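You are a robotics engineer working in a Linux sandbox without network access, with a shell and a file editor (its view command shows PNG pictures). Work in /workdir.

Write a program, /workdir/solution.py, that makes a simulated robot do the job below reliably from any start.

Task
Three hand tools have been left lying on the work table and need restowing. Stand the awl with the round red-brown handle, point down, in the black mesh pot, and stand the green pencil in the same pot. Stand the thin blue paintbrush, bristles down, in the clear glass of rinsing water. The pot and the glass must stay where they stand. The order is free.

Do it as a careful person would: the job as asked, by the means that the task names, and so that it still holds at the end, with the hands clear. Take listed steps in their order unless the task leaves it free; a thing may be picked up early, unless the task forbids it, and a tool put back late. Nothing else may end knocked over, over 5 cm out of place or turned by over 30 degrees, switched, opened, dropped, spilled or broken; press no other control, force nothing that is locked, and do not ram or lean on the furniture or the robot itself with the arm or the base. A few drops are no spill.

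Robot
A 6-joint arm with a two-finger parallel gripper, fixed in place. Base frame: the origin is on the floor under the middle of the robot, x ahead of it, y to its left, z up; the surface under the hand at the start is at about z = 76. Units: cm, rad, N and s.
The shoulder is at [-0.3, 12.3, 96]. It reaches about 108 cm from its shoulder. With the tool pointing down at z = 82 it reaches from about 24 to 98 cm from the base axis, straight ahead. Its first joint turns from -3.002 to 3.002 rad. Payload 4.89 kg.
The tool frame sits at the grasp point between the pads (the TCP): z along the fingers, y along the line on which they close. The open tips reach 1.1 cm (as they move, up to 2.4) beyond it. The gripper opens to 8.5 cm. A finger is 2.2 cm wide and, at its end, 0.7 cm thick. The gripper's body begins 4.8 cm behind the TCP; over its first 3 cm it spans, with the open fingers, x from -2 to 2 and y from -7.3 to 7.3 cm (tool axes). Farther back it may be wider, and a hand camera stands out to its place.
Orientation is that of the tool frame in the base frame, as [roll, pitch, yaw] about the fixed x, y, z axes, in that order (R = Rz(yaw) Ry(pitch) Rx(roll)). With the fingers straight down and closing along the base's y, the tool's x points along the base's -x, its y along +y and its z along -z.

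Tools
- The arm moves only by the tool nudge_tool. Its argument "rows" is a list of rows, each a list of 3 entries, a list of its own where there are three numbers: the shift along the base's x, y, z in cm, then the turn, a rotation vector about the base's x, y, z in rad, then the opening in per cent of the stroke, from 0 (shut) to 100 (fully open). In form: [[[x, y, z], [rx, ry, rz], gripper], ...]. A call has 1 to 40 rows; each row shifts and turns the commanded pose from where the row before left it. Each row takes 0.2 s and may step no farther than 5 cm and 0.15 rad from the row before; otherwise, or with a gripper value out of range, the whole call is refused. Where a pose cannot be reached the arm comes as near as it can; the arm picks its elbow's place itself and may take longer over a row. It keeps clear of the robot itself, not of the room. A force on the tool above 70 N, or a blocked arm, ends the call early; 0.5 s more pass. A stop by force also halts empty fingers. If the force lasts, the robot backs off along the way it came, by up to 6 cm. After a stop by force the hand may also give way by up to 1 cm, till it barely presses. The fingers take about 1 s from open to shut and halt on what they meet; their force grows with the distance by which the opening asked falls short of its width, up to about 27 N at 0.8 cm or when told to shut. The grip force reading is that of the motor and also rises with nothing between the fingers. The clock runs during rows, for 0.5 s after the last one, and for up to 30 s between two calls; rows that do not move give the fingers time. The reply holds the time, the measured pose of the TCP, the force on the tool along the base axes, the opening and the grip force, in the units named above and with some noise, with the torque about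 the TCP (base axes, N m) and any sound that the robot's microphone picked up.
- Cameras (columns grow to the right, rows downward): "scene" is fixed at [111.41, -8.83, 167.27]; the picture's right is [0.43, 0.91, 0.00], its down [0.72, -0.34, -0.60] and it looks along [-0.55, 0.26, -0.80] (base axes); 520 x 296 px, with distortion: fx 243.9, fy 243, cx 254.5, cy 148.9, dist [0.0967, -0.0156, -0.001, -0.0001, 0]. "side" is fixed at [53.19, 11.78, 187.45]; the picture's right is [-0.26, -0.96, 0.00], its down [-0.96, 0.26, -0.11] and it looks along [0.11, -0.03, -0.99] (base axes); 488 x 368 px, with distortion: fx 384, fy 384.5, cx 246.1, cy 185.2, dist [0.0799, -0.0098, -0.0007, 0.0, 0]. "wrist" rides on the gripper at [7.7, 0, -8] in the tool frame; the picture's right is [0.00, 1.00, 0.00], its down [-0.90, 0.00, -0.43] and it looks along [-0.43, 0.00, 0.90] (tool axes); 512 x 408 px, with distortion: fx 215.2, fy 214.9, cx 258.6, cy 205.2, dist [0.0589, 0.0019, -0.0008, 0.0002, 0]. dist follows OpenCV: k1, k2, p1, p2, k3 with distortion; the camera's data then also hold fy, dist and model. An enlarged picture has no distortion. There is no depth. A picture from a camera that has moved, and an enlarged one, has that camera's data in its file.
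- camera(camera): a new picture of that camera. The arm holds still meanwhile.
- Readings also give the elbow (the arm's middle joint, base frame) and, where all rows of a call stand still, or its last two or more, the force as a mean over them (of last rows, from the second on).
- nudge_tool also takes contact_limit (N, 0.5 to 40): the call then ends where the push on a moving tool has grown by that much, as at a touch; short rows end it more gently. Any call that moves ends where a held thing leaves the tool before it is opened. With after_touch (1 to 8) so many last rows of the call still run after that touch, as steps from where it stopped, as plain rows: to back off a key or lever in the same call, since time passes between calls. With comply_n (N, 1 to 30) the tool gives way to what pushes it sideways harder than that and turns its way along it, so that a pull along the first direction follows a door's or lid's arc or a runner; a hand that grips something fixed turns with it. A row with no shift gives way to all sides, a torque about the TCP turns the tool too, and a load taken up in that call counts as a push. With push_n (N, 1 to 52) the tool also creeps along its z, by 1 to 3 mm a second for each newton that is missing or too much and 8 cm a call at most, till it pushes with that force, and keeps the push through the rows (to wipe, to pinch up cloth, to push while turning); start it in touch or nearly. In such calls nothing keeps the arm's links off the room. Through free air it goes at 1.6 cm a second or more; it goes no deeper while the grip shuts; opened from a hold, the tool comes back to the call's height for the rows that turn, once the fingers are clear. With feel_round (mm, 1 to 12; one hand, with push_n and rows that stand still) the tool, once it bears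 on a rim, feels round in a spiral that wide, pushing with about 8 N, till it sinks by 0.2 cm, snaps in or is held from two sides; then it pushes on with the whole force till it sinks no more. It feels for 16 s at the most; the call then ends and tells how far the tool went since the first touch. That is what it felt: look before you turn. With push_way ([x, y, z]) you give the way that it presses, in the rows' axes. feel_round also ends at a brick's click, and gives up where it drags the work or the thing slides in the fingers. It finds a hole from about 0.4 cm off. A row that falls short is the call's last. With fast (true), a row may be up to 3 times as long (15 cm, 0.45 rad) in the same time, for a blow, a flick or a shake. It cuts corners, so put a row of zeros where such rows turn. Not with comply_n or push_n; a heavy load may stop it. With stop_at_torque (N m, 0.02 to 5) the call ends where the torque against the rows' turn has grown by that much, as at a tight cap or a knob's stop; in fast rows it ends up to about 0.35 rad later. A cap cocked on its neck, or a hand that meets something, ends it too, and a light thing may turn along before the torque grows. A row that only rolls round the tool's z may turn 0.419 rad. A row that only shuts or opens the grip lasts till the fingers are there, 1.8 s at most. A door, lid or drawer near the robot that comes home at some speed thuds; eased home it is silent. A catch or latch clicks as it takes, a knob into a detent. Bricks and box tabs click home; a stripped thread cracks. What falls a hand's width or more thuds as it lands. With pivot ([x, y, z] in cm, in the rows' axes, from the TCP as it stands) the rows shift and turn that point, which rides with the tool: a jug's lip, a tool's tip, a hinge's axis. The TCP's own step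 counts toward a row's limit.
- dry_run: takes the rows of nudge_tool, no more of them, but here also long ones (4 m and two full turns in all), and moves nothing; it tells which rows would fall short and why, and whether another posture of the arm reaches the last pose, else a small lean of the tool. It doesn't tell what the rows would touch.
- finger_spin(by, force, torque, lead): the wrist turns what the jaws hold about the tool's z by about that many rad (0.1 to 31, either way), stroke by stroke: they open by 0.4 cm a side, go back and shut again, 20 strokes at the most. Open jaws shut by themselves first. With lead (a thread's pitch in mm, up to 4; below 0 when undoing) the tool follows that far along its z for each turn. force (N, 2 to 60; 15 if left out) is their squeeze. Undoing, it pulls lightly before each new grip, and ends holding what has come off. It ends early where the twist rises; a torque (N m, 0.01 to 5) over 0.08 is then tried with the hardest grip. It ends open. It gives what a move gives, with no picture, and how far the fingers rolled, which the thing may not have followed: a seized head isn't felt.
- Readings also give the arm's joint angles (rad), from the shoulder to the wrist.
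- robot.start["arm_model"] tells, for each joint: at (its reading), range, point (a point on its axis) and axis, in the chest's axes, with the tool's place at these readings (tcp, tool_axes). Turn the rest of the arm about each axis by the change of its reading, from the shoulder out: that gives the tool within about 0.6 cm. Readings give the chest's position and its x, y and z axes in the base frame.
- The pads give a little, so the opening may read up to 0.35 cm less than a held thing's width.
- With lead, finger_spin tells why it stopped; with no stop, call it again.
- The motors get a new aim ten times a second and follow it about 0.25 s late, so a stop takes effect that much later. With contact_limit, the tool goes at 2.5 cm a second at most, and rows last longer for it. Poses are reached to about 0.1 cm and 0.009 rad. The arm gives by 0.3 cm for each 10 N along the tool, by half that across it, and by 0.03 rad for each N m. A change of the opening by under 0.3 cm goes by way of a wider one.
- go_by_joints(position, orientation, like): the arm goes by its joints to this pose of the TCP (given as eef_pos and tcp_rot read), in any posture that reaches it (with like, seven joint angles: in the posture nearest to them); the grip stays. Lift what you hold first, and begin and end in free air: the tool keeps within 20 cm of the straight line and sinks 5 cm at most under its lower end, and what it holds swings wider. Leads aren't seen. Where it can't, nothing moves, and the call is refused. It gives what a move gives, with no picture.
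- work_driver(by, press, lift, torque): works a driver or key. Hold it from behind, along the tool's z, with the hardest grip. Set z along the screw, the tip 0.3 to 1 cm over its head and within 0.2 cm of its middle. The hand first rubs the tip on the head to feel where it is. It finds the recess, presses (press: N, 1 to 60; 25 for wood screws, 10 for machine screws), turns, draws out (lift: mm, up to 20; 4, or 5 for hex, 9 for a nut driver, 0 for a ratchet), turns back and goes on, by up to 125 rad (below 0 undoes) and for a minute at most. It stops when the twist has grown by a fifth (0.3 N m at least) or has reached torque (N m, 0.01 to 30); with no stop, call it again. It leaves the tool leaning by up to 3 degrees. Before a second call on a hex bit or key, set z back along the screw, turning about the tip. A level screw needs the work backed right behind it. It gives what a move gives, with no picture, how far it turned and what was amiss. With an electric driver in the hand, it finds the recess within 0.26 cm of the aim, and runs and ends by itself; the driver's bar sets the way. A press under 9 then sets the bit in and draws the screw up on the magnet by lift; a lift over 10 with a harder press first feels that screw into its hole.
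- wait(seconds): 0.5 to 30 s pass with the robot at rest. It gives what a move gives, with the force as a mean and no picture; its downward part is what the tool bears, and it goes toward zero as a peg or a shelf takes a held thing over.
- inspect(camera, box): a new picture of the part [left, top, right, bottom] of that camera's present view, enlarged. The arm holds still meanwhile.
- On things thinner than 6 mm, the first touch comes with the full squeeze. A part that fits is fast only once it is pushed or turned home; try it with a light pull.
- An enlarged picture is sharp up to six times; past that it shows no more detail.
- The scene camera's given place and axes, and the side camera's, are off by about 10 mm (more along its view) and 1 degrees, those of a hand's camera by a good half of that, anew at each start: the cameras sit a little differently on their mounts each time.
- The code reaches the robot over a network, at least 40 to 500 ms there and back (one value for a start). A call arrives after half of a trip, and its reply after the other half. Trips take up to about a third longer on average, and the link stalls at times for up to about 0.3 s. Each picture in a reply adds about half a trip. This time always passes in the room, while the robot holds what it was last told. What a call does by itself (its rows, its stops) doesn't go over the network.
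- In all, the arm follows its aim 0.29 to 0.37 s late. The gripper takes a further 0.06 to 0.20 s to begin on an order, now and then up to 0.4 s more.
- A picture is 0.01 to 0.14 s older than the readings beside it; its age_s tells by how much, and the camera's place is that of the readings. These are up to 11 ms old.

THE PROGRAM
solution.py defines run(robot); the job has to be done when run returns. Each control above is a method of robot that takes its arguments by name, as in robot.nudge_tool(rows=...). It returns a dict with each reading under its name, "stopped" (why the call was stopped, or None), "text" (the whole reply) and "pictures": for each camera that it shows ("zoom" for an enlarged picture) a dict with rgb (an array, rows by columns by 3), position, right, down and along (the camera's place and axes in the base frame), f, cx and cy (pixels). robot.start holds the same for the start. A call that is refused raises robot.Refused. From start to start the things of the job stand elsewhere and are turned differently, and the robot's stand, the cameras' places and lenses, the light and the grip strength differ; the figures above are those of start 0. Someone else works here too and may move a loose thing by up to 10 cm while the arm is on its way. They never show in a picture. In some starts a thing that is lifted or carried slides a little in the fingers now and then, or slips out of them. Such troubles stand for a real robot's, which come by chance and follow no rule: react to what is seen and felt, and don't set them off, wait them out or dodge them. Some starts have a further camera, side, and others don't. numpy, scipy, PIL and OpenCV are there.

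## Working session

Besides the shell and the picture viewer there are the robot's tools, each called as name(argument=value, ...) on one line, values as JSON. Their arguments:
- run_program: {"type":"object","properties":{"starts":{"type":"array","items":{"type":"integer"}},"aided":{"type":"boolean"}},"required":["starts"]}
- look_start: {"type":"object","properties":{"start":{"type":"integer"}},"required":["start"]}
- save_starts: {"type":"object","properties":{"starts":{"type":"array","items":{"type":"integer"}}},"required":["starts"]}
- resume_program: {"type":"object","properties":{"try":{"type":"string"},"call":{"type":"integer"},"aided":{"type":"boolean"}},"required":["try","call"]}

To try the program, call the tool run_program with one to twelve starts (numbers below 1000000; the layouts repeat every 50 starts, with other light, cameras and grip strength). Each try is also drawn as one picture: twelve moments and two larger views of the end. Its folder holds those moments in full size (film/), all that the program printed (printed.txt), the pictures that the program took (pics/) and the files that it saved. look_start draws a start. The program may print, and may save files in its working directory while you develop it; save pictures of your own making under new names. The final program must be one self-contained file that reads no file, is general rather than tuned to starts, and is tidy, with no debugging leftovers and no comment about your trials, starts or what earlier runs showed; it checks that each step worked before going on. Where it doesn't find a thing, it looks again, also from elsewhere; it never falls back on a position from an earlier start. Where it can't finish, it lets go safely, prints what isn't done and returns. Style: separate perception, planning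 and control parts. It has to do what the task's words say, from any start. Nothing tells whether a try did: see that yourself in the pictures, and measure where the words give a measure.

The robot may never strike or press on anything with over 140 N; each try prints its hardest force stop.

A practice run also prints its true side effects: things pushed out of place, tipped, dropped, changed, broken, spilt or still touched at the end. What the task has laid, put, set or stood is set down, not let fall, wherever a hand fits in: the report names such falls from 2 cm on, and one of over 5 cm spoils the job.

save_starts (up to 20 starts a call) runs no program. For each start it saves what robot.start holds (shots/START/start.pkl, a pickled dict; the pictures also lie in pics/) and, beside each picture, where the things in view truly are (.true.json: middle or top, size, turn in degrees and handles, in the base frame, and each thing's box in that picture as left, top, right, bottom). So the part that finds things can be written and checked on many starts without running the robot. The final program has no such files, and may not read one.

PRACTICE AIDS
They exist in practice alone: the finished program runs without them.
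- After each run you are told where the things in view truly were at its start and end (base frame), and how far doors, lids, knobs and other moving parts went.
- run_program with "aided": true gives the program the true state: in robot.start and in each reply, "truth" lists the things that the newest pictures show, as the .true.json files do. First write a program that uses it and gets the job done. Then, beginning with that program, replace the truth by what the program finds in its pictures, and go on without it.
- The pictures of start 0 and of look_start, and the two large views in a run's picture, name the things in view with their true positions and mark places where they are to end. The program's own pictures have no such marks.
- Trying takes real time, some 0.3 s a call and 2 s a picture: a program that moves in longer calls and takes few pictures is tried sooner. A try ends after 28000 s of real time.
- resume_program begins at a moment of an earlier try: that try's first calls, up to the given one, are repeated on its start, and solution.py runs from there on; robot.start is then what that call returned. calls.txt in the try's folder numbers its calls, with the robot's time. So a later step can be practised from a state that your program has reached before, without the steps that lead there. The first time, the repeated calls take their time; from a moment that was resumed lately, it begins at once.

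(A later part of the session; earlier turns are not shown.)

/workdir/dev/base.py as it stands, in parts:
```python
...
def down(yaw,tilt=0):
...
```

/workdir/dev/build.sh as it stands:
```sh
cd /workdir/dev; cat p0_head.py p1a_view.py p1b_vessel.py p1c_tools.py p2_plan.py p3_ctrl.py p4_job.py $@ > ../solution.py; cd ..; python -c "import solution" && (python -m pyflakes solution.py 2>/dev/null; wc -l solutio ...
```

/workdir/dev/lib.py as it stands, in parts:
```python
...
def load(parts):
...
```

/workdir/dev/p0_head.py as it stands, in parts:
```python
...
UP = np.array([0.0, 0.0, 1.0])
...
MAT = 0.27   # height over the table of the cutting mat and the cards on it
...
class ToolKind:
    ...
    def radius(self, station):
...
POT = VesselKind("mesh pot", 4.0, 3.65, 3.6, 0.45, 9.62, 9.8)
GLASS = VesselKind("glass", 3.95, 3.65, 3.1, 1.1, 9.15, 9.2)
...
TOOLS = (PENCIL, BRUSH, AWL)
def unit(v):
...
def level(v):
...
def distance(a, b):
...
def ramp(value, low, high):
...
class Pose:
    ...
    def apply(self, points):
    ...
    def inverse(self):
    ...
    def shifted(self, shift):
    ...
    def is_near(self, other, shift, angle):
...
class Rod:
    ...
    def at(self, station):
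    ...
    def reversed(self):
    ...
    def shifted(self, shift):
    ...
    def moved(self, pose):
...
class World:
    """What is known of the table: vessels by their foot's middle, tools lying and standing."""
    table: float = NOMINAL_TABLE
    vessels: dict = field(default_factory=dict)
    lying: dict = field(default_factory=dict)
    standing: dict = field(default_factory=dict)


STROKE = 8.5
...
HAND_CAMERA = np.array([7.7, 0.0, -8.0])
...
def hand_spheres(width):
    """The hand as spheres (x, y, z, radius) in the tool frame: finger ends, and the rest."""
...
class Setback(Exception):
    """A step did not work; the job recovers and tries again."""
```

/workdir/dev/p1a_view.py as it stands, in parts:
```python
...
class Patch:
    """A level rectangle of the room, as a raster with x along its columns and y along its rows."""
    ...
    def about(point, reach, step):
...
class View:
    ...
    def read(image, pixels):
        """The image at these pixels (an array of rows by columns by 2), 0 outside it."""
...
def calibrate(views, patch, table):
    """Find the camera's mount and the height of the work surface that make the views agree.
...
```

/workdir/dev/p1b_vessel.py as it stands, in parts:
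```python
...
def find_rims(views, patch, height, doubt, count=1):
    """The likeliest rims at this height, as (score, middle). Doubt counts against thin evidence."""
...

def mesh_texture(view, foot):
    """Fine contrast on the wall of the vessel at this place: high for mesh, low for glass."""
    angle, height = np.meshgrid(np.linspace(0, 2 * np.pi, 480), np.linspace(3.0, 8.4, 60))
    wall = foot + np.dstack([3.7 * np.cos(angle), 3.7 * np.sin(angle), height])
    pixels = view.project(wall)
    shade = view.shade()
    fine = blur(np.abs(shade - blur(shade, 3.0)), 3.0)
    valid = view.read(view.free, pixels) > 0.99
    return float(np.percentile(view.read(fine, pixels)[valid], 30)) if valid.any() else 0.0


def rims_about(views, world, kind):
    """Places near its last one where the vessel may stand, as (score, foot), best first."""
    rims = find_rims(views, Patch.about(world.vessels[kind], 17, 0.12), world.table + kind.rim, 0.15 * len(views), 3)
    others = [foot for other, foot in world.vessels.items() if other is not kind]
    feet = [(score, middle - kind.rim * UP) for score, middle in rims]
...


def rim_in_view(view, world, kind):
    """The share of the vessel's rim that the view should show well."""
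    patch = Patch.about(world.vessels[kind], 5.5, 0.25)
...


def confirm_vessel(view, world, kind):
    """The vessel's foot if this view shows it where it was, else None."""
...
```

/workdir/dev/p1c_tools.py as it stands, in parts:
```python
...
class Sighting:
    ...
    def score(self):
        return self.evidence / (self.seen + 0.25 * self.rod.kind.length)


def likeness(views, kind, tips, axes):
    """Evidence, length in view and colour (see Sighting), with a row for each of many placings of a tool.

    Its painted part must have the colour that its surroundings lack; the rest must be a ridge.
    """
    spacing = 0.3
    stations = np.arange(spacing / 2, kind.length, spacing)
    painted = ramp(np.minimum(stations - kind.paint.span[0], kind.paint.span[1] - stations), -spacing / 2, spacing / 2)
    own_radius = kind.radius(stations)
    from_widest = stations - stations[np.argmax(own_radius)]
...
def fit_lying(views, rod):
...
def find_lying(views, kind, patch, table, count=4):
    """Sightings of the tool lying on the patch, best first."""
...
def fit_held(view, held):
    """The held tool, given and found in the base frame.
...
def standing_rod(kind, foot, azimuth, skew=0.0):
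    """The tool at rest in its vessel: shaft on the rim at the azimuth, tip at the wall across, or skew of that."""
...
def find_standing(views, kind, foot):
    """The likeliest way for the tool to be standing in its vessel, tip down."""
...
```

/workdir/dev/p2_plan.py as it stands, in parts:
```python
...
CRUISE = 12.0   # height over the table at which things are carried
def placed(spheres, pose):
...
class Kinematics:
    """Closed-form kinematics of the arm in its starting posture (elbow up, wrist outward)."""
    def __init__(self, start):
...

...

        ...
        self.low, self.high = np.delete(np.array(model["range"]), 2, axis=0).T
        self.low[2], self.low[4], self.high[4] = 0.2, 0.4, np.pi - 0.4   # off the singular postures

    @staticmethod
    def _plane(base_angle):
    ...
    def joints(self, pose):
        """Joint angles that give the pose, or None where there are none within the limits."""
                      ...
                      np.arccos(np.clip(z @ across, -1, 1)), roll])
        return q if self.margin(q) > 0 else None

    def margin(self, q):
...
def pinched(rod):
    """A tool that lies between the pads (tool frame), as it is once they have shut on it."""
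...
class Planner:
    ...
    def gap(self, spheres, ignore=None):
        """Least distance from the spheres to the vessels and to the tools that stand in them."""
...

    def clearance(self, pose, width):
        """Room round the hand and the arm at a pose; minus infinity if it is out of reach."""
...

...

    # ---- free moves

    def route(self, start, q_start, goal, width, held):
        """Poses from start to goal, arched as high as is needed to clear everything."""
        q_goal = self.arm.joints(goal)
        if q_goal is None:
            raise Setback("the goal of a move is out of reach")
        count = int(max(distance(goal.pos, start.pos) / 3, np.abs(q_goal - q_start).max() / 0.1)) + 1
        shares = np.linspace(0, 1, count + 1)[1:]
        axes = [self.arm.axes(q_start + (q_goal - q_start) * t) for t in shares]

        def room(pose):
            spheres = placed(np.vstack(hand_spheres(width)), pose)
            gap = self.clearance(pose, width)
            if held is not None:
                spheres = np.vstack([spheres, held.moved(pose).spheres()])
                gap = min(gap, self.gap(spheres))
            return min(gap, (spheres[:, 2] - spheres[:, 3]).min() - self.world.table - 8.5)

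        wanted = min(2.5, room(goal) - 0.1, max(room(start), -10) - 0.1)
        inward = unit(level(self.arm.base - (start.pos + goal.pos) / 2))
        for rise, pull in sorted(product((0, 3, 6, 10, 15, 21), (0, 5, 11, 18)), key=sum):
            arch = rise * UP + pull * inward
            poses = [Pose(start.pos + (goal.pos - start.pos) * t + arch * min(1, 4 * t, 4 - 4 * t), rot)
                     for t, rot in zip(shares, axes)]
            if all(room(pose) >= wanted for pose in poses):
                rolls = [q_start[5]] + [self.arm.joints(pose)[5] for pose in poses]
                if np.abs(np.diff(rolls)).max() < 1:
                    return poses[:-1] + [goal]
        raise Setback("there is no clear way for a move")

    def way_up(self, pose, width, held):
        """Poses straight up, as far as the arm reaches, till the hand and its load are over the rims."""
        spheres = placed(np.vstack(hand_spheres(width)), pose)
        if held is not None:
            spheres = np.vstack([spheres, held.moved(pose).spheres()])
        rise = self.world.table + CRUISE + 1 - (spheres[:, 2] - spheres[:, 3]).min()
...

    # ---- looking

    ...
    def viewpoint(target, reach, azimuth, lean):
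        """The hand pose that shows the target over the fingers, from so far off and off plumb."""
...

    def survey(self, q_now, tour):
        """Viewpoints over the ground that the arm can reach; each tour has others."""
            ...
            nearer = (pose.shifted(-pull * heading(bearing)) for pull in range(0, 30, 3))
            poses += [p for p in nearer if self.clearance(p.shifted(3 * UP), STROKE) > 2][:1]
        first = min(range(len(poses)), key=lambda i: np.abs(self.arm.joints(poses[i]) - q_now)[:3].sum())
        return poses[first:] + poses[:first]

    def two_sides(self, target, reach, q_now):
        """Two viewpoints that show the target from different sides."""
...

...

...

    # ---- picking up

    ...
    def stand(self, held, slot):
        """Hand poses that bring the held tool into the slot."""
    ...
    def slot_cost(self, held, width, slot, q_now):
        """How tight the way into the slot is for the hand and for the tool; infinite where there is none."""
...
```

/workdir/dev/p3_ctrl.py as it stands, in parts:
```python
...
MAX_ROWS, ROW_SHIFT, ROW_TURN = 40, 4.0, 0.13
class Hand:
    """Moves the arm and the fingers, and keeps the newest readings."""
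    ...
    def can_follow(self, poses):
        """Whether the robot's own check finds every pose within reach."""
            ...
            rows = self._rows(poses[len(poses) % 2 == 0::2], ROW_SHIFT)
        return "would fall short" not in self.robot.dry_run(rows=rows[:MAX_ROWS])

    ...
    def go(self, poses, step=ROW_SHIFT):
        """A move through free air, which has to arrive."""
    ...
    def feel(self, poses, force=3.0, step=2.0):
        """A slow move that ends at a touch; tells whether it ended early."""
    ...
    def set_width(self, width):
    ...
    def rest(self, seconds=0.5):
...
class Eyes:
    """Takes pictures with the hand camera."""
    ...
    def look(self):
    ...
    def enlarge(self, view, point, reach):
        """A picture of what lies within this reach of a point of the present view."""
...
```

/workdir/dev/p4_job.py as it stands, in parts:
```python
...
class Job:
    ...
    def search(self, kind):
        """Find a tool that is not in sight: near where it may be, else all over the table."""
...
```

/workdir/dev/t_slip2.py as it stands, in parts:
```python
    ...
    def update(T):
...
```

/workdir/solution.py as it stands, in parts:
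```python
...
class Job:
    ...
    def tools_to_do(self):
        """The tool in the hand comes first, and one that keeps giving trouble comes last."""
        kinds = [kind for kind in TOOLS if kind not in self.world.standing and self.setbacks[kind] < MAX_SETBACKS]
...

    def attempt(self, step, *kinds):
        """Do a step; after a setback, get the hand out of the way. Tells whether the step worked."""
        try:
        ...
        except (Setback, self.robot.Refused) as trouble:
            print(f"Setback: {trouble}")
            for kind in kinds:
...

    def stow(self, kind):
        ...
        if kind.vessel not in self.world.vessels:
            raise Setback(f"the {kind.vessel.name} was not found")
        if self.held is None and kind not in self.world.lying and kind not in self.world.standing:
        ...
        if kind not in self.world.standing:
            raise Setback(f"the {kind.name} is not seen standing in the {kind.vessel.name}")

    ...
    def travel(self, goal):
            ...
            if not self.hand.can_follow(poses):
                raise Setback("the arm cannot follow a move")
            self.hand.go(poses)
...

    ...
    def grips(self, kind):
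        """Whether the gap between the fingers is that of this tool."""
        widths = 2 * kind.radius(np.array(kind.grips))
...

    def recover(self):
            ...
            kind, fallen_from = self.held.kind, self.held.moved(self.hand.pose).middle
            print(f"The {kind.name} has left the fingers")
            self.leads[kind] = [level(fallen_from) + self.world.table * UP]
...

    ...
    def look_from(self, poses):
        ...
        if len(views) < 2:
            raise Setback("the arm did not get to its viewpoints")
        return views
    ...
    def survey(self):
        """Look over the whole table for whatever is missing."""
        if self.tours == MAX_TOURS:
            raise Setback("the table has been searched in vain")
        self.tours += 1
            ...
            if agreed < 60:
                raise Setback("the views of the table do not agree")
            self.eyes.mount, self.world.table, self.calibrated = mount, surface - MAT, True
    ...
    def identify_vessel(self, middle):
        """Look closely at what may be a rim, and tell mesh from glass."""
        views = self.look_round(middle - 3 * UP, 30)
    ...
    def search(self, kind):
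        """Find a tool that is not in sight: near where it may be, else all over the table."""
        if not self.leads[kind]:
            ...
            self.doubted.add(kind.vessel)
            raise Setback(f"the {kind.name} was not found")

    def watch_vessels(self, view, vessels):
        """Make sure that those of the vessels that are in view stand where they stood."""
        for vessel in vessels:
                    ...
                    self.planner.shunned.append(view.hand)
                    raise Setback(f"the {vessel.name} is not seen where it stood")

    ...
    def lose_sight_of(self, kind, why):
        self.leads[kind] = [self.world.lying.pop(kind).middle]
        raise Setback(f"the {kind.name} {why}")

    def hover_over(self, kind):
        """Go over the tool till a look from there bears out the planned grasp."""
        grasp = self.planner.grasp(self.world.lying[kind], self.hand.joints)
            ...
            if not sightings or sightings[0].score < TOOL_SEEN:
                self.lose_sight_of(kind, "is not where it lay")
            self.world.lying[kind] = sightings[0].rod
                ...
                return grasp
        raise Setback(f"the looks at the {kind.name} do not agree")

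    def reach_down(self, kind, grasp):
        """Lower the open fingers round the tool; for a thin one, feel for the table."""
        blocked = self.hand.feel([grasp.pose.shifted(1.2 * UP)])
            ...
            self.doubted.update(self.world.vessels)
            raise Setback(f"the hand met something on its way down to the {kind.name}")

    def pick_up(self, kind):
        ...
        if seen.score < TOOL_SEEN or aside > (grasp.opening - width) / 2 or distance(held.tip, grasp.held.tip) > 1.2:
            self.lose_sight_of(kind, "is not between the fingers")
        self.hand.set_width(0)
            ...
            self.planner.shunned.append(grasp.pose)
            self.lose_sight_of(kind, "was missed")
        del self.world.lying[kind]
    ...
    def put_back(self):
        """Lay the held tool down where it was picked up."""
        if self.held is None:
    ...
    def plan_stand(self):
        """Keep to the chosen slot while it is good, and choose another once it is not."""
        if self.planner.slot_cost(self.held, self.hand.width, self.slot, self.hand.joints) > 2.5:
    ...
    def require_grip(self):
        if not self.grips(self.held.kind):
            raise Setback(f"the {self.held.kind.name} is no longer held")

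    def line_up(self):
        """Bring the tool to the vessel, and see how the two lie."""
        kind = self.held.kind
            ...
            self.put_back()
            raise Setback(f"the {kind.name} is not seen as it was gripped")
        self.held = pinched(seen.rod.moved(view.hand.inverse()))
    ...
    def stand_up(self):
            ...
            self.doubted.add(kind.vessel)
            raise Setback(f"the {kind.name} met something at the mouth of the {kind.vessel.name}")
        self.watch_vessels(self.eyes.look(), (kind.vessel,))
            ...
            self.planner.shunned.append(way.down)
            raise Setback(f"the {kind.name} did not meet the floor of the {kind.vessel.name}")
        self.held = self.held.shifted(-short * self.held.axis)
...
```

```bash
cd /workdir/dev; python - <<'E'
import pickle,numpy as np
O=pickle.load(open('../runs/012_start0/dry.pkl','rb'))
print({k:v for k,v in O[0][-1].items()})
for t,tw,le,poses,qs,n,text in O:
    if 'would fall short' in text: print(t,round(tw,1),le,poses[-1][0].round(1),qs[-1].round(2),n,text['text'][:330].replace('\n',' '))
ok=np.array([o[4][-1] for o in O if 'would fall short' not in o[-1]]); print(ok.min(0).round(2),ok.max(0).round(2))
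print([k for k in O[0][-1]], set(k for o in O for k in o[-1]))
E
```

```text
{'stopped': None, 'text': 'every row is in reach', 'every row is in reach': '', 'truth': [{'name': 'awl', 'centre': [87.3, 28.0, 77.1], 'size': [16.7, 3.4, 3.3], 'yaw': -60.0, 'tilt': 6, 'foot_top_z': [74.6, 79.6]}, {'name': 'tool pot', 'centre': [42.6, 33.4, 80.9], 'size': [8.0, 8.0, 9.8], 'yaw': 168.0, 'tilt': 0, 'foot_top_z': [76.0, 85.8]}, {'name': 'art brush', 'centre': [66.2, 12.3, 76.5], 'size': [22.5, 0.9, 1.0], 'yaw': 151.0, 'tilt': 0, 'foot_top_z': [76.0, 77.0]}, {'name': 'rinsing glass', 'centre': [84.3, -8.2, 80.6], 'size': [8.0, 7.8, 9.2], 'yaw': 176.0, 'tilt': 0, 'foot_top_z': [76.0, 85.2]}, {'name': 'pencil', 'centre': [58.5, -3.1, 76.4], 'size': [17.2, 0.8, 0.8], 'yaw': -68.0, 'tilt': 0, 'foot_top_z': [76.0, 76.8]}], 'pictures': {}}
[32. 37. 85.] -0.7 -0.35 [ 26.3  35.5 109.1] [ 0.83 -0.37  2.11  2.04  1.76  0.55] 6 would fall short: row 5, 6 (row 5: the arm would meet the robot's body; short by 1.2 cm and 0.035 rad; no clear posture reaches the last pose from here; it does with the tool turned by [-0.244, -0.07, -0.087] rad about the base axes)
[32. 37. 85.] -0.7 -0.55 [ 21.8  34.3 107.5] [ 1.01 -0.46  2.29  2.25  1.94  0.68] 8 would fall short: row 5, 6, 7, 8 (row 5: the arm would meet the robot's body; short by 2.1 cm and 0.052 rad; no clear posture reaches the last pose from here; it does with the tool turned by [-0.436, -0.122, -0.279] rad about the base axes)
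[32. 37. 85.] -0.7 -0.8 [ 16.7  33.  104.2] [ 1.3  -0.43  2.48  2.53  2.24  0.87] 11 would fall short: row 5, 6, 7, 8, 9, 10, 11 (row 5: the arm would meet the robot's body; short by 1.1 cm and 0.035 rad; no clear posture reaches the last pose from here; it does with the tool turned by [-0.349, -0.087, -0.384] rad about the base axes)
[41. 31. 85.] -0.7 -0.55 [ 30.5  30.7 107.5] [ 0.78 -0.41  2.27  2.27  1.94  0.67] 8 would fall short: row 6, 7, 8 (row 6: the arm would meet the robot's body; short by 0.7 cm and 0.017 rad; no clear posture reaches the last pose from here; it does with the tool turned by [-0.227, 0.0, -0.14] rad about the base axes)
[41. 31. 85.] -0.7 -0.8 [ 25.2  30.6 104.2] [ 1.05 -0.38  2.46  2.57  2.23  0.85] 11 would fall short: row 6, 7, 8, 9, 10, 11 (row 6: the arm would meet the robot's body; short by 0.5 cm and 0.017 rad; no clear posture reaches the last pose from here; it does with the tool turned by [-0.175, 0.0, -0.192] rad about the base axes)
[38. 10. 85.] -0.7 -0.8 [ 23.4  16.1 104.2] [ 0.88 -0.76  2.55  2.08  2.33  1.16] 10 would fall short: row 5, 6, 7, 8, 9, 10 (row 5: the arm would meet the robot's body; short by 1.4 cm and 0.052 rad; no clear posture reaches the last pose from here; it does with the tool turned by [0.192, 0.122, 0.14] rad about the base axes)
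[38. 10. 85.] 0.7 -0.8 [ 29.5  -3.3 104.2] [-1.53 -0.73  2.31  0.88  1.15 -2.69] 32 would fall short: row 32 (row 32: the arm would meet the robot's body; short by 0.6 cm and 0.035 rad; no clear posture reaches the last pose from here; it does with the tool turned by [-0.227, 0.14, 0.0] rad about the base axes)
[30. 20. 76.] -1.4 -0.35 [ 25.5  23.8 100.1] [ 0.71 -0.44  2.33  1.94  1.92  1.41] 10 would fall short: row 8, 9, 10 (row 8: the arm would meet the robot's body; short by 1.4 cm and 0.052 rad; no clear posture reaches the last pose from here; it does with the tool turned by [-0.192, 0.157, -0.087] rad about the base axes)
[30. 20. 76.] -1.4 -0.55 [22.  26.8 98.5] [ 1.01 -0.3   2.31  1.92  2.11  1.74] 13 would fall short: row 11, 12, 13 (row 11: the arm would meet the robot's body; short by 0.4 cm and 0.017 rad; no clear posture reaches the last pose from here; it does with the tool turned by [-0.175, 0.14, -0.14] rad about the base axes)
[30. 20. 76.] -0.7 -0.8 [14.2 20.1 95.2] [ 1.35 -0.66  2.76  2.32  2.35  1.26] 13 would fall short: row 5, 6, 7, 8, 9, 10, 11, 12, 13 (row 5: the arm would meet the robot's body; short by 0.7 cm and 0.017 rad; another posture of the arm reaches the last pose)
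[30. 20. 76.] 0.7 -0.8 [27.2  4.5 95.2] [-1.26 -0.71  2.53  1.07  1.23 -2.79] 33 would fall short: row 29, 30, 31, 32, 33 (row 29: the arm would meet the robot's body; short by 0.9 cm and 0.052 rad; no clear posture reaches the last pose from here; it does with the tool turned by [-0.314, 0.314, 0.262] rad about the base axes)
[30. 20. 76.] 2.1 0.2 [22.9 22.6 99.6] [ 0.58 -0.62  2.41  1.91  1.73 -2.22] 27 would fall short: row 21, 22, 23, 24, 25, 26, 27 (row 21: the arm would meet the robot's body; short by 0.6 cm and 0.052 rad; no clear posture reaches the last pose from here; it does with the tool turned by [0.244, -0.087, 0.052] rad about the base axes)
[-1.12 -0.83  0.55  0.72  0.77 -3.05] [1.38 0.97 2.67 3.31 2.36 3.03]
['stopped', 'text', 'every row is in reach', 'truth', 'pictures'] {'stopped', 'pictures', 'every row is in reach', 'text', 'would fall short', 'truth'}
```

```bash
cd /workdir/dev; python - <<'E'
import cv2,numpy as np,pickle
a=cv2.imread('../start0/pics/000_scene.png'); b=cv2.imread('../start0/pics/000_side.png')
a=cv2.resize(a[0:170,120:400],None,fx=3,fy=3,interpolation=cv2.INTER_CUBIC); b=cv2.resize(b[198:368,100:380],None,fx=3,fy=3,interpolation=cv2.INTER_CUBIC)
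cv2.imwrite('m1.png',np.hstack([a,b]))
import glob
s=pickle.load(open(sorted(glob.glob('../shots/*/start.pkl'))[0],'rb')); print(s['arm_model'])
E
```

```text
{'at': [0.47438, -0.06528, 0.0, 1.56783, 1.50255, 1.5708, 0.47438], 'range': [[-2.96706, 2.96706], [-1.65806, 1.95477], [0.0, 0.0], [0.03491, 2.86234], [-1.15192, 4.76475], [-2.96706, 2.96706], [-3.05433, 3.05433]], 'point': [[6.0, 0.0, 0.0], [-0.3, 12.28, 0.0], [-0.3, 12.28, 0.0], [3.21, -0.64, 42.41], [38.0, 17.22, 45.08], [32.2, 28.52, 45.08], [41.1, 33.09, 35.08]], 'axis': [[0.0, 0.0, 1.0], [-0.4568, 0.8896, 0.0], [0.0, 0.0, 0.0], [-0.4568, 0.8896, 0.0], [0.4568, -0.8896, 0.0], [-0.8896, -0.4568, 0.0], [0.0, 0.0, -1.0]], 'slides': [False, False, False, False, False, False, False], 'tcp': [41.1, 33.09, 20.88], 'tool_axes': [[-1.0, 0.0, 0.0], [0.0, 1.0, 0.0], [0.0, 0.0, -1.0]]}
```

View /workdir/dev/m1.png

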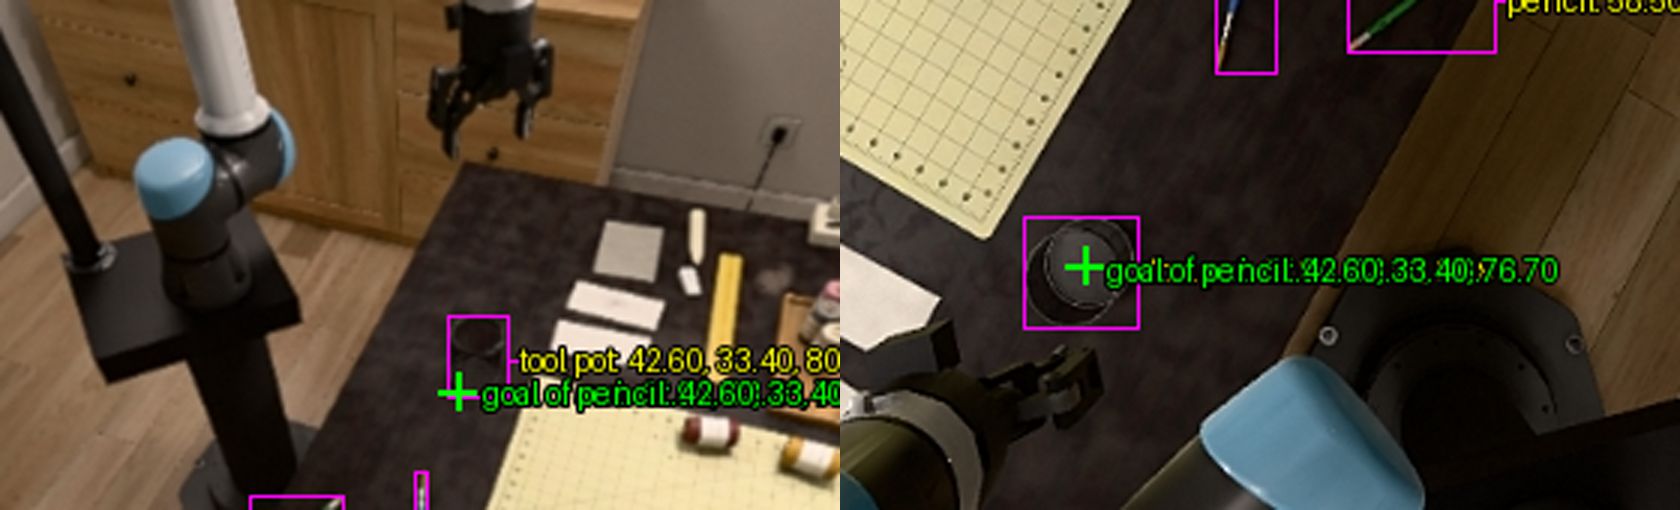

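```bash
cd /workdir/dev; python - <<'E'
import pickle,numpy as np,re,cv2
O=pickle.load(open('../runs/012_start0/dry.pkl','rb'))
im=np.full((500,900,3),255,np.uint8); P=lambda q:(int(450+q[0]*260),int(200-q[1]*260))
cv2.line(im,(0,200),(900,200),(200,200,200)); cv2.line(im,(450,0),(450,500),(200,200,200))
for t,tw,le,poses,qs,n,text in O:
    if 'would fall short' not in text:
        for q in qs: cv2.circle(im,P(q),2,(0,150,0),-1)
for t,tw,le,poses,qs,n,text in O:
    if 'would fall short' in text:
        r=int(re.search(r'row (\d+)',text['text']).group(1)); 
        q=qs[min(len(qs)-1,int(round(r*len(qs)/n))-1)]; cv2.circle(im,P(q),4,(0,0,255),-1); print(q.round(2),len(qs),n)
cv2.imwrite('m1.png',im)
E
```

```text
[ 0.76 -0.33  2.03  1.95  1.72  0.52] 6 6
[ 0.77 -0.35  2.05  1.96  1.79  0.56] 8 8
[ 0.78 -0.33  2.03  1.94  1.86  0.59] 11 11
[ 0.69 -0.35  2.1   2.07  1.84  0.61] 8 8
[ 0.75 -0.32  2.08  2.04  1.92  0.64] 11 11
[ 0.62 -0.41  2.08  1.84  1.94  0.76] 10 10
[-1.53 -0.73  2.31  0.88  1.15 -2.69] 32 32
[ 0.65 -0.38  2.19  1.86  1.85  1.2 ] 10 10
[ 0.9  -0.29  2.2   1.86  2.03  1.51] 13 13
[ 0.67 -0.36  2.07  1.84  1.85  0.63] 13 13
[-0.88 -0.65  2.43  1.18  1.17 -2.25] 33 33
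[ 0.55 -0.49  2.24  1.85  1.69 -1.63] 27 27
```

View /workdir/dev/m1.png

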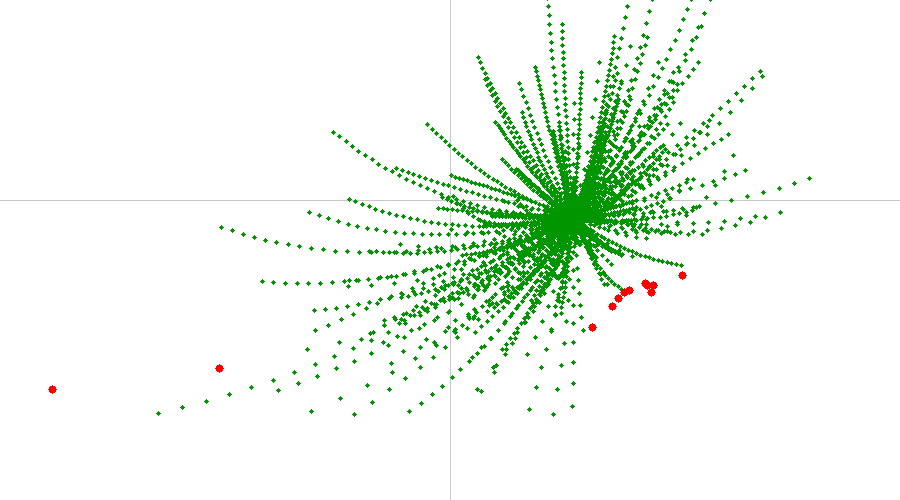

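```bash
cd /workdir/dev; cp -r /workdir/dev /workdir/dev_bak1 2>/dev/null; python - <<'E'
def sub(path, pairs):
    s=open(path).read()
    for a,b in pairs:
        assert s.count(a)==1,(path,a,s.count(a)); s=s.replace(a,b)
    open(path,'w').write(s)
def between(path,a,b):
    s=open(path).read(); return s[s.index(a):s.index(b)]

sub('p0_head.py',[('''    """What is known of the table: vessels by their foot's middle, tools lying and standing."""
''','''    """What is known of the table: vessels by their foot's middle, and tools.

    A tool that was stood in its vessel stays an obstacle there till it is seen to be elsewhere.
    """
''')])

sub('p1c_tools.py',[('''        return self.evidence / (self.seen + 0.25 * self.rod.kind.length)
''','''        return self.evidence / (self.seen + 0.25 * self.rod.kind.length)

    @property
    def is_plain(self):
        """Good enough for a tool that lies in the open."""
        return self.score > 0.17 and self.colour > 0.3

    @property
    def is_fair(self):
        """Good enough for a tool that is partly hidden in its vessel."""
        return self.score > 0.03 and self.colour > 0.15
''')])

sub('p1b_vessel.py',[('''def mesh_texture(view, foot):''','''def rim_is_real(score, close_view, middle):
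    """Whether an enlarged view bears out a rim that plain views show with this score."""
    closer, place = find_rims([close_view], Patch.about(middle, 5.5, 0.1), middle[2], 0.15)[0]
    return (score + closer) / 2 > 0.34 and distance(place, middle) < 1.0


def mesh_texture(view, foot):''')])

P='p2_plan.py'
sub(P,[('''        self.low[2], self.low[4], self.high[4] = 0.2, 0.4, np.pi - 0.4   # off the singular postures
''','''        self.low[2], self.low[4], self.high[4] = 0.2, 0.4, np.pi - 0.4   # off the singular postures
        self.low[1] = -0.62                                              # the wrist off the robot's stand
'''),
('''        return q if self.margin(q) > 0 else None
''','''        elbow_at_mast = min(shoulder, 0) * np.sin(base) < -0.2   # it stands behind the arm, to the right
        return q if self.margin(q) > 0 and not elbow_at_mast else None
'''),
(between(P,'    def clearance(self','    # ---- free moves'),'''    def clearance(self, pose, width, q=None):
        """Room round the hand and the arm at a pose; minus infinity if it is out of reach."""
        q = self.arm.joints(pose) if q is None else q
        if q is None:
            return -np.inf
        fingers, body = hand_spheres(width)
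        bulk = np.vstack([placed(body, pose), self.arm.spheres(q)])
        over_table = (bulk[:, 2] - bulk[:, 3]).min() - self.world.table
        return min(self.gap(np.vstack([bulk, placed(fingers, pose)])), over_table + 1.0)

    def load_height(self, pose, width, held):
        """Of the lowest point of the hand and what it holds, over the table."""
        spheres = np.vstack(hand_spheres(width) + (() if held is None else (held.spheres(),)))
        return (pose.apply(spheres[:, :3])[:, 2] - spheres[:, 3]).min() - self.world.table

    def free_room(self, pose, width, held, q=None):
        """Clearance on a free move: for the held tool too, and over the small things on the table."""
        round_load = np.inf if held is None else self.gap(held.moved(pose).spheres())
        return min(self.clearance(pose, width, q), round_load, self.load_height(pose, width, held) - CRUISE + 3.5)

    def strain(self, pose, q_now):
        """Cost of a pose: far from the present joint angles, near their limits, or tried in vain."""
        q = self.arm.joints(pose)
        if q is None:
            return np.inf
        return (0.15 * np.abs(q - q_now).sum() + 6 * max(0.0, 0.3 - self.arm.margin(q))
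                + 1.5 * sum(pose.is_near(other, 4, 0.25) for other in self.shunned))

'''),
(between(P,'    def route(self','    # ---- looking'),'''    def route(self, start, q_start, goal, width, held):
        """Poses from start to goal, arched as high as is needed to clear everything."""
        q_goal = self.arm.joints(goal)
        if q_goal is None:
            raise Setback("the goal of a move is out of reach")
        count = int(max(distance(goal.pos, start.pos) / 3, np.abs(q_goal - q_start).max() / 0.1)) + 1
        shares = np.linspace(0, 1, count + 1)[1:]
        axes = [self.arm.axes(q_start + (q_goal - q_start) * t) for t in shares]
        ends = ((start, self.free_room(start, width, held, q_start)), (goal, self.free_room(goal, width, held)))
        inward = unit(level(self.arm.base - (start.pos + goal.pos) / 2))
        arches = sorted(product((0, 3, 6, 10, 15, 21), (0, 5, 11, 18)), key=lambda arch: arch[0] + 2 * arch[1])

        def is_clear(pose, growth):
            """The room that is asked for grows with the distance from a tight start or goal."""
            wanted = min(room - 0.1 + growth * distance(pose.pos, end.pos) for end, room in ends)
            return self.free_room(pose, width, held) >= min(wanted, 2.5)

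        for growth, (rise, pull) in product((0.2, 0.0), arches):
            arch = rise * UP + pull * inward
            poses = [Pose(start.pos + (goal.pos - start.pos) * t + arch * min(1, 4 * t, 4 - 4 * t), rot)
                     for t, rot in zip(shares, axes)]
            if all(is_clear(pose, growth) for pose in poses):
                rolls = [q_start[5]] + [self.arm.joints(pose)[5] for pose in poses]
                if np.abs(np.diff(rolls)).max() < 1:
                    return poses[:-1] + [goal]
        raise Setback("there is no clear way for a move")

    def way_up(self, pose, width, held):
        """Poses straight up, as far as the arm reaches, till the hand and its load are over the rims."""
        rise = CRUISE + 1 - self.load_height(pose, width, held)
        poses = (pose.shifted(height * UP) for height in np.arange(2, rise + 2, 2))
        return list(takewhile(lambda up: self.arm.joints(up) is not None, poses))

'''),
('''    def survey(self, q_now, tour):''','''    def survey(self, q_now, held, tour):'''),
('''if self.clearance(p.shifted(3 * UP), STROKE) > 2][:1]''','''
                      if min(self.free_room(p.shifted(up * UP), STROKE, held) for up in (0, 3)) > 2][:1]'''),
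(between(P,'    def two_sides(','    # ---- picking up'),'''    def side_view(self, target, reach, q_now, held, taken):
        """A viewpoint for the target that is apart from those taken, and shows no standing tool end-on."""
        bearing = np.arctan2(target[1] - self.arm.base[1], target[0] - self.arm.base[0])
        options = []
        for twist, lean in product(np.linspace(-2.8, 2.8, 9), (-0.35, -0.15, -0.55, -0.8)):
            pose = self.viewpoint(target, reach, bearing + np.pi + twist, lean)
            if self.free_room(pose, STROKE, held) > 3:
                camera = pose.apply(HAND_CAMERA)
                alike = sum(max(0.0, 0.5 - distance(camera, other.apply(HAND_CAMERA)) / reach) for other in taken)
                end_on = sum(ramp(unit(camera - rod.middle) @ rod.axis, 0.85, 0.97) for rod in self.world.standing.values())
                options.append((2 * abs(lean + 0.35) + 6 * alike + end_on + self.strain(pose, q_now), pose))
        if not options:
            raise Setback("there is no viewpoint within reach")
        return min(options, key=lambda option: option[0])[1]

'''),
])
s=open(P).read().replace("poses += [p for p in nearer \n","poses += [p for p in nearer\n"); open(P,'w').write(s)
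sub('p3_ctrl.py',[('self.robot.dry_run(rows=rows[:MAX_ROWS])','self.robot.dry_run(rows=rows[:MAX_ROWS])["text"]')])
E
cat > p4_job.py <<'E'
# ======================================================================================
# The job
# ======================================================================================

GROUND = Patch(np.array([10.0, -60.0]), np.array([120.0, 75.0]), 0.18)   # all that the arm can reach of the table
MESH_TEXTURE, TOOL_HELD = 0.05, 0.08
MAX_SETBACKS, MAX_TOURS, MAX_CHECKS = 10, 5, 4


class Job:
    def __init__(self, robot):
        self.robot, self.world = robot, World()
        self.hand = Hand(robot)
        self.eyes = Eyes(robot, self.hand)
        self.planner = Planner(Kinematics(robot.start), self.world)
        self.tours = 0
        self.calibrated = False
        self.done = set()                           # tools that were seen standing in their vessels
        self.leads = {kind: [] for kind in TOOLS}   # places at which to look for a tool that is not in sight
        self.doubted = set()                        # vessels that need a new look
        self.setbacks = dict.fromkeys(TOOLS, 0)
        self.held = None                            # the tool in the hand, in the tool frame
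        self.grasp = self.slot = None

    def run(self):
        try:
            for _ in range(MAX_CHECKS):
                while self.tools_to_do():
                    kind = self.tools_to_do()[0]
                    if not self.attempt(self.stow, kind):
                        self.setbacks[kind] += 1
                checked = [self.attempt(self.check_vessel, vessel) for vessel in (POT, GLASS)]
                if all(checked) and not self.tools_to_do():
                    break
        finally:
            self.attempt(self.put_back)
            self.attempt(self.rise)
        for kind in TOOLS:
            print(f"{'Done' if kind in self.done else 'NOT DONE'}: the {kind.name} in the {kind.vessel.name}")

    def tools_to_do(self):
        """The tool in the hand comes first, and one that keeps giving trouble comes last."""
        kinds = [kind for kind in TOOLS if kind not in self.done and self.setbacks[kind] < MAX_SETBACKS]
        return sorted(kinds, key=lambda kind: (not self.holds(kind), self.setbacks[kind] // 3))

    def attempt(self, step, *arguments):
        """Do a step; after a setback, get the hand out of the way. Tells whether the step worked."""
        try:
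            step(*arguments)
            return True
        except (Setback, self.robot.Refused) as trouble:
            print(f"Setback: {trouble}")
        if step != self.recover:
            self.attempt(self.recover)
        return False

    def stow(self, kind):
        if not self.holds(kind):
            self.put_back()
        for vessel in (POT, GLASS):
            if vessel in self.doubted:
                self.check_vessel(vessel)
        if len(self.world.vessels) < 2 and (kind.vessel not in self.world.vessels or self.tours < 2):
            self.survey()
        if kind.vessel not in self.world.vessels:
            raise Setback(f"the {kind.vessel.name} was not found")
        if kind in self.done:
            return
        if self.held is None:
            if kind not in self.world.lying:
                self.search(kind)
            self.pick_up(kind)
        self.stand_up()
        self.check_vessel(kind.vessel)
        if kind not in self.done:
            raise Setback(f"the {kind.name} is not seen standing in the {kind.vessel.name}")

    # ---- moving

    def holds(self, kind):
        return self.held is not None and self.held.kind is kind

    def grips(self, kind):
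        """Whether the gap between the fingers is that of this tool."""
        widths = 2 * kind.radius(np.array(kind.grips))
        return 0.55 * widths.min() < self.hand.width < widths.max() + 0.3

    def require_reach(self, poses, culprit):
        """Have the robot check a way beforehand; if it fails, later plans shun the pose that it served."""
        if not self.hand.can_follow(poses):
            self.planner.shunned.append(culprit)
            raise Setback("the arm cannot follow a move")

    def travel(self, goal):
        try:
            poses = self.planner.route(self.hand.pose, self.hand.joints, goal, self.hand.width, self.held)
            self.require_reach(poses, goal)
            self.hand.go(poses)
        except Setback:
            if self.held is None or self.grips(self.held.kind):
                self.planner.shunned.append(goal)
            raise

    def rise(self):
        poses = self.planner.way_up(self.hand.pose, self.hand.width, self.held)
        if poses:
            self.hand.feel(poses, force=8)

    def recover(self):
        self.hand.rest(1.0)
        if self.held is not None and not self.grips(self.held.kind):
            kind, below = self.held.kind, level(self.held.moved(self.hand.pose).middle) + self.world.table * UP
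            print(f"The {kind.name} has left the fingers")
            self.leads[kind] = [below]
            self.doubted.update(vessel for vessel, foot in self.world.vessels.items() if distance(foot, below) < 15)
            self.held = None
            self.hand.set_width(self.hand.width + 2)
            self.hand.feel([self.hand.pose.shifted(UP - 4 * self.hand.pose.rot[:, 2])], force=8)
        self.rise()

    # ---- finding things

    def look_from(self, pose):
        """The view from the pose in a list, which is empty if the arm does not get there."""
        if self.held is None and self.hand.width < STROKE - 0.5:
            self.hand.set_width(STROKE)
        return [self.eyes.look()] if self.attempt(self.travel, pose) else []

    def look_round(self, target, reach):
        """Two views of the target from different sides."""
        views = []
        for _ in range(6):
            views += self.look_from(self.planner.side_view(target, reach, self.hand.joints, self.held,
                                                           [view.hand for view in views]))
            if len(views) == 2:
                return views
        raise Setback("the arm did not get to its viewpoints")

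    def survey(self):
        """Look over the whole table for whatever is missing."""
        if self.tours == MAX_TOURS:
            raise Setback("the table has been searched in vain")
        poses = self.planner.survey(self.hand.joints, self.held, self.tours)
        self.tours += 1
        views = [view for pose in poses for view in self.look_from(pose)]
        if len(views) < 3:
            raise Setback("the arm did not get to its viewpoints")
        if not self.calibrated:
            mount, surface, agreed = calibrate(views, GROUND, self.world.table + MAT)
            if agreed < 60:
                raise Setback("the views of the table do not agree")
            self.eyes.mount, self.world.table, self.calibrated = mount, surface - MAT, True
        for kind in TOOLS:
            if not (kind in self.world.lying or kind in self.done or self.holds(kind)):
                sightings = find_lying(views, kind, GROUND, self.world.table)
                self.leads[kind] = [seen.rod.middle for seen in sightings if seen.score > 0.05][:3]
                self.note_lying(sightings)
        if len(self.world.vessels) < 2:
            for _, middle in find_rims(views, GROUND, self.world.table + (POT.rim + GLASS.rim) / 2, 1.0, 5):
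                known = any(distance(level(middle), level(foot)) < 6 for foot in self.world.vessels.values())
                if len(self.world.vessels) < 2 and not known:
                    self.attempt(self.identify_vessel, middle)

    def note_lying(self, sightings):
        """Take the best of the plain sightings as the tool's place; tells whether there is one."""
        plain = [seen.rod for seen in sightings if seen.is_plain]
        if plain:
            self.world.lying[plain[0].kind] = plain[0]
        return bool(plain)

    def search(self, kind):
        """Find a tool that is not in sight: near where it may be, else all over the table."""
        if not self.leads[kind]:
            self.survey()
        while self.leads[kind] and kind not in self.world.lying:
            lead = self.leads[kind].pop(0)
            self.note_lying(find_lying(self.look_round(lead, 38), kind, Patch.about(lead, 28, 0.15), self.world.table))
        if kind not in self.world.lying:
            self.doubted.add(kind.vessel)
            raise Setback(f"the {kind.name} was not found")

    def identify_vessel(self, middle):
        """Look closely at what may be a rim, and tell mesh from glass."""
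        views = self.look_round(middle - 3 * UP, 30)
        score, middle = find_rims(views, Patch.about(middle, 8, 0.1), middle[2], 0.3)[0]
        close_view = self.eyes.enlarge(views[-1], middle - 3 * UP, 7)
        foot = level(middle) + self.world.table * UP
        vessel = POT if mesh_texture(close_view, foot) > MESH_TEXTURE else GLASS
        if rim_is_real(score, close_view, middle) and vessel not in self.world.vessels:
            self.world.vessels[vessel] = foot
            self.take_stock(views, vessel, likeliest_rim(views, self.world, vessel)[1])

    def check_vessel(self, vessel):
        """See where the vessel is and what stands in it; what is missed is looked for once more, from elsewhere."""
        found = False
        for _ in range(2 if vessel in self.world.vessels else 0):
            views = self.look_round(self.world.vessels[vessel] + 9 * UP, 33)
            score, foot = likeliest_rim(views, self.world, vessel)
            if rim_is_real(score, self.eyes.enlarge(views[-1], foot + 6 * UP, 7), foot + vessel.rim * UP):
                found = True
                if self.take_stock(views, vessel, foot):
                    break
            self.planner.shunned += [view.hand for view in views]
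        self.doubted.discard(vessel)
        if not found:
            self.world.vessels.pop(vessel, None)
            self.done = {kind for kind in self.done if kind.vessel is not vessel}

    def take_stock(self, views, vessel, foot):
        """Note the vessel's place and the tools in it; tells whether all that should be there are seen."""
        shift, self.world.vessels[vessel] = foot - self.world.vessels[vessel], foot
        complete = True
        for kind in TOOLS:
            if kind.vessel is not vessel or self.holds(kind):
                continue
            seen = find_standing(views, kind, foot)
            if seen.is_fair and (kind not in self.world.lying or seen.is_plain):
                self.done.add(kind)
                self.world.standing[kind] = seen.rod
                self.world.lying.pop(kind, None)
            elif kind in self.world.standing:
                if kind in self.done or not self.setbacks[kind]:
                    self.leads[kind] = [foot]
                self.done.discard(kind)
                self.world.standing[kind] = self.world.standing[kind].shifted(shift)
                complete = False
        return complete

    def watch_vessels(self, view, vessels):
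        """Make sure that those of the vessels that are in view stand where they stood."""
        for vessel in vessels:
            if vessel in self.world.vessels and rim_in_view(view, self.world, vessel) > 0.6:
                if not vessel_in_place(view, self.world, vessel):
                    self.doubted.add(vessel)
                    self.planner.shunned.append(view.hand)
                    raise Setback(f"the {vessel.name} is not seen where it stood")

    # ---- picking up

    def lose_sight_of(self, kind, why):
        self.leads[kind] = [self.world.lying.pop(kind).middle]
        raise Setback(f"the {kind.name} {why}")

    def hover_over(self, kind):
        """Go over the tool till a look from there bears out the planned grasp."""
        grasp = self.planner.grasp(self.world.lying[kind], self.hand.joints)
        for _ in range(4):
            if abs(self.hand.width - grasp.opening) > 0.3:
                self.hand.set_width(grasp.opening)
            self.travel(grasp.hover)
            view, near = self.eyes.look(), Patch.about(self.world.lying[kind].middle, 22, 0.15)
            if not self.note_lying(find_lying([view], kind, near, self.world.table, 2)):
                self.lose_sight_of(kind, "is not where it lay")
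            self.watch_vessels(view, (POT, GLASS))
            last, grasp = grasp, self.planner.grasp(self.world.lying[kind], self.hand.joints)
            if grasp.hover.is_near(last.hover, 2.0, 0.12) and grasp.opening == last.opening:
                self.require_reach([grasp.hover, grasp.pose], grasp.pose)
                self.hand.go([grasp.hover])
                return grasp
        raise Setback(f"the looks at the {kind.name} do not agree")

    def reach_down(self, kind, grasp):
        """Lower the open fingers round the tool; for a thin one, feel for the table."""
        blocked = self.hand.feel([grasp.pose.shifted(1.2 * UP)])
        if not blocked:
            thin = kind.finger_height < MAT
            touched = self.hand.feel([grasp.pose.shifted(-0.6 * thin * UP)], step=0.25)
            blocked = touched and self.hand.pose.pos[2] > grasp.pose.pos[2] + 0.55
            if touched:
                self.hand.go([self.hand.pose.shifted(0.08 * UP)])
        if blocked:
            self.planner.shunned.append(grasp.pose)
            self.doubted.update(self.world.vessels)
            raise Setback(f"the hand met something on its way down to the {kind.name}")

    def pick_up(self, kind):
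        grasp = self.hover_over(kind)
        self.world.standing.pop(kind, None)
        width = 2 * kind.radius(kind.grips[0])
        try:
            slot = self.planner.slot(grasp.held, width, self.planner.arm.joints(grasp.hover))
        except Setback:
            self.planner.shunned.append(grasp.pose)
            raise
        self.reach_down(kind, grasp)
        planned = self.world.lying[kind]
        if planned.axis @ grasp.pose.rot[:, 0] > 0:
            planned = planned.reversed()
        seen = fit_lying([self.eyes.look()], planned)
        between = seen.rod.moved(self.hand.pose.inverse())
        held = pinched(between)
        aside = abs(between.at((np.array([0, 0, 1.8]) - between.tip) @ between.axis)[1])
        if not seen.is_plain or aside > (grasp.opening - width) / 2 or distance(held.tip, grasp.held.tip) > 1.2:
            self.lose_sight_of(kind, "is not between the fingers")
        self.hand.set_width(0)
        if not self.grips(kind):
            self.hand.set_width(grasp.opening)
            self.planner.shunned.append(grasp.pose)
            self.lose_sight_of(kind, "was missed")
        del self.world.lying[kind]
        self.held, self.grasp, self.slot = held, replace(grasp, pose=self.hand.pose), slot
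        self.hand.go([grasp.hover], step=3.0)

    def put_back(self):
        """Lay the held tool down where it was picked up."""
        if self.held is None:
            return
        kind = self.held.kind
        self.travel(self.grasp.hover)
        self.hand.feel([self.grasp.pose.shifted(0.1 * UP)], force=8)
        self.leads[kind] = [self.held.moved(self.hand.pose).middle]
        self.held = None
        self.hand.set_width(self.grasp.opening)
        self.rise()

    # ---- standing up

    def plan_stand(self):
        """Keep to the chosen slot while it is good, and choose another once it is not."""
        if self.planner.slot_cost(self.held, self.hand.width, self.slot, self.hand.joints) > 2.5:
            self.slot = self.planner.slot(self.held, self.hand.width, self.hand.joints)
        return self.planner.stand(self.held, self.slot)

    def require_grip(self):
        if not self.grips(self.held.kind):
            raise Setback(f"the {self.held.kind.name} is no longer held")

    def line_up(self):
        """Bring the tool to the vessel, and see how the two lie."""
        kind = self.held.kind
        self.require_grip()
        self.travel(self.plan_stand().view)
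        view = self.eyes.look()
        seen = fit_held(view, self.held.moved(view.hand))
        if seen.score < TOOL_HELD:
            self.hand.rest()
            self.require_grip()
            self.put_back()
            raise Setback(f"the {kind.name} is not seen as it was gripped")
        self.held = pinched(seen.rod.moved(view.hand.inverse()))
        self.watch_vessels(view, (kind.vessel,))
        return self.plan_stand()

    def stand_up(self):
        kind, hand = self.held.kind, self.hand
        way = self.line_up()
        self.travel(way.entry)
        self.require_reach([way.inside, way.down, *way.leaning, way.away], way.down)
        if hand.feel([way.inside]):
            self.require_grip()
            self.doubted.add(kind.vessel)
            raise Setback(f"the {kind.name} met something at the mouth of the {kind.vessel.name}")
        self.watch_vessels(self.eyes.look(), (kind.vessel,))
        touched = hand.feel([way.down.shifted(1.2 * UP)]) or hand.feel([way.down.shifted(-1.2 * UP)], 2.5, 0.25)
        self.require_grip()
        short = hand.pose.pos[2] - way.down.pos[2]
        if not touched or short > 2.5:
            self.doubted.add(kind.vessel)
            self.planner.shunned.append(way.down)
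            raise Setback(f"the {kind.name} did not meet the floor of the {kind.vessel.name}")
        self.held = self.held.shifted(-short * self.held.axis)
        way = self.planner.stand(self.held, self.slot)
        hand.feel(way.leaning, force=4)
        self.require_grip()
        self.world.standing[kind] = standing_rod(kind, self.world.vessels[kind.vessel], self.slot.azimuth)
        self.leads[kind] = [self.world.vessels[kind.vessel]]
        self.held = None
        self.doubted.add(kind.vessel)
        hand.set_width(hand.width + 2)
        hand.rest()
        hand.go([way.away, way.away.shifted(3 * UP)], step=2.0)


def run(robot):
    Job(robot).run()
E
python - <<'E'
s=open('/workdir/dev/p4_job.py').read()
s=s.replace('''                if kind in self.done or not self.setbacks[kind]:
                    self.leads[kind] = [foot]
''','''                if kind in self.done:
                    self.leads[kind] = [foot]
''')
open('/workdir/dev/p4_job.py','w').write(s)
p='/workdir/dev/p1b_vessel.py'; s=open(p).read()
a=s[s.index('def rims_about'):s.index('def rim_in_view')]
s=s.replace(a,'''def likeliest_rim(views, world, kind):
    """The place near its last one where the vessel most likely stands, as (score, foot)."""
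    rims = find_rims(views, Patch.about(world.vessels[kind], 17, 0.12), world.table + kind.rim, 0.15 * len(views), 3)
    others = [foot for other, foot in world.vessels.items() if other is not kind]
    feet = ((score, middle - kind.rim * UP) for score, middle in rims)
    return next(((score, foot) for score, foot in feet if all(distance(foot, other) > 6 for other in others)),
                (0.0, world.vessels[kind]))


''')
a=s[s.index('def confirm_vessel'):]
s=s.replace(a,'''def vessel_in_place(view, world, kind):
    """Whether this view shows the vessel where it was."""
    last = world.vessels[kind]
    score, middle = find_rims([view], Patch.about(last, 5.5, 0.1), world.table + kind.rim, 0.15)[0]
    rival = likeliest_rim([view], world, kind)[0]
    return score > max(0.25, rival - 0.08) and distance(middle - kind.rim * UP, last) < 1.0


''')
open(p,'w').write(s)
E
cat plantest.py; sh build.sh
```

```text
from lib import *
import json
S=load(['p0_head.py','p1a_view.py','p1b_vessel.py','p1c_tools.py','p2_plan.py','p3_ctrl.py'])
NAMES={'pencil':S.PENCIL,'awl':S.AWL,'art brush':S.BRUSH}
JIT=int(sys.argv[1]) if len(sys.argv)>1 else 0
rs=np.random.RandomState(JIT); tmax=0
for s in range(20):
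    d=pickle.load(open(f'../shots/{s}/start.pkl','rb'))
    K=S.Kinematics(d); W=S.World(); P=S.Planner(K,W)
    class Rb: start=d
    h=S.Hand(Rb); q=h.joints
    for f in glob.glob(f'../shots/{s}/pics/*.true.json'):
        for t in json.load(open(f))['things']:
            if t['name']=='tool pot': W.vessels[S.POT]=np.array(t['centre'][:2]+[76.])
            if t['name']=='rinsing glass': W.vessels[S.GLASS]=np.array(t['centre'][:2]+[76.])
            if t['name'] in NAMES:
                k=NAMES[t['name']]; r=S.lying_rod(k,76,np.zeros(3),np.radians(t['yaw']+180+(rs.uniform(-40,40) if JIT else 0))); W.lying[k]=r.shifted(S.level(np.array(t['centre'])-r.middle))
    if JIT:
        for k in list(W.vessels)+list(W.lying):
            for _ in range(20):
                sh=rs.uniform(4,10)*S.heading(rs.uniform(0,7))
                if k in W.vessels:
                    if all(S.vessel_gap(r.spheres(),k,W.vessels[k]+sh)>1.5 for r in W.lying.values()): W.vessels[k]=W.vessels[k]+sh; break
                elif P.gap(W.lying[k].shifted(sh).spheres())>1.5: W.lying[k]=W.lying[k].shifted(sh); break
    out=[]; pose=h.pose
    for k in S.TOOLS:
      try:
        g=P.grasp(W.lying[k],q); W.lying.pop(k)
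        r=P.route(pose,q,g.hover,3,None)
        q=K.joints(g.hover); w_=2*k.radius(k.grips[0]); t0=time.time()
        sl=P.slot(g.held,w_,q); w=P.stand(g.held,sl); tmax=max(tmax,time.time()-t0)
        r=P.route(g.hover,q,w.view,w_,g.held)
        out.append(f"{k.name[:3]} c{g.cost:.1f} t{np.degrees(np.arccos(-g.pose.rot[2,2])):.0f} h{g.hover.pos[2]-g.pose.pos[2]:.0f} c{P.slot_cost(g.held,w_,sl,q):.1f} r{np.degrees(sl.roll):.0f} s{np.degrees(sl.slant):.0f} n{len(r)} z{max(p.pos[2] for p in r):.0f}")
        W.standing[k]=S.standing_rod(k,W.vessels[k.vessel],sl.azimuth); pose=w.away.shifted(3*S.UP); q=K.joints(pose)
        for p in P.two_sides(W.vessels[k.vessel]+9*S.UP,32,q):
            P.route(pose,q,p,8.5,None); pose=p; q=K.joints(p)
      except S.Setback as e: out.append(f'{k.name} !!{e} {[f.round() for f in W.vessels.values()]} tilt {np.degrees(np.arccos(-g.pose.rot[2,2])):.0f} {g.held.tip.round(1)}')
    line=' | '.join(out)
    if not JIT or '!!' in line: print(s,line)
print(tmax)
1441 solution.py
```

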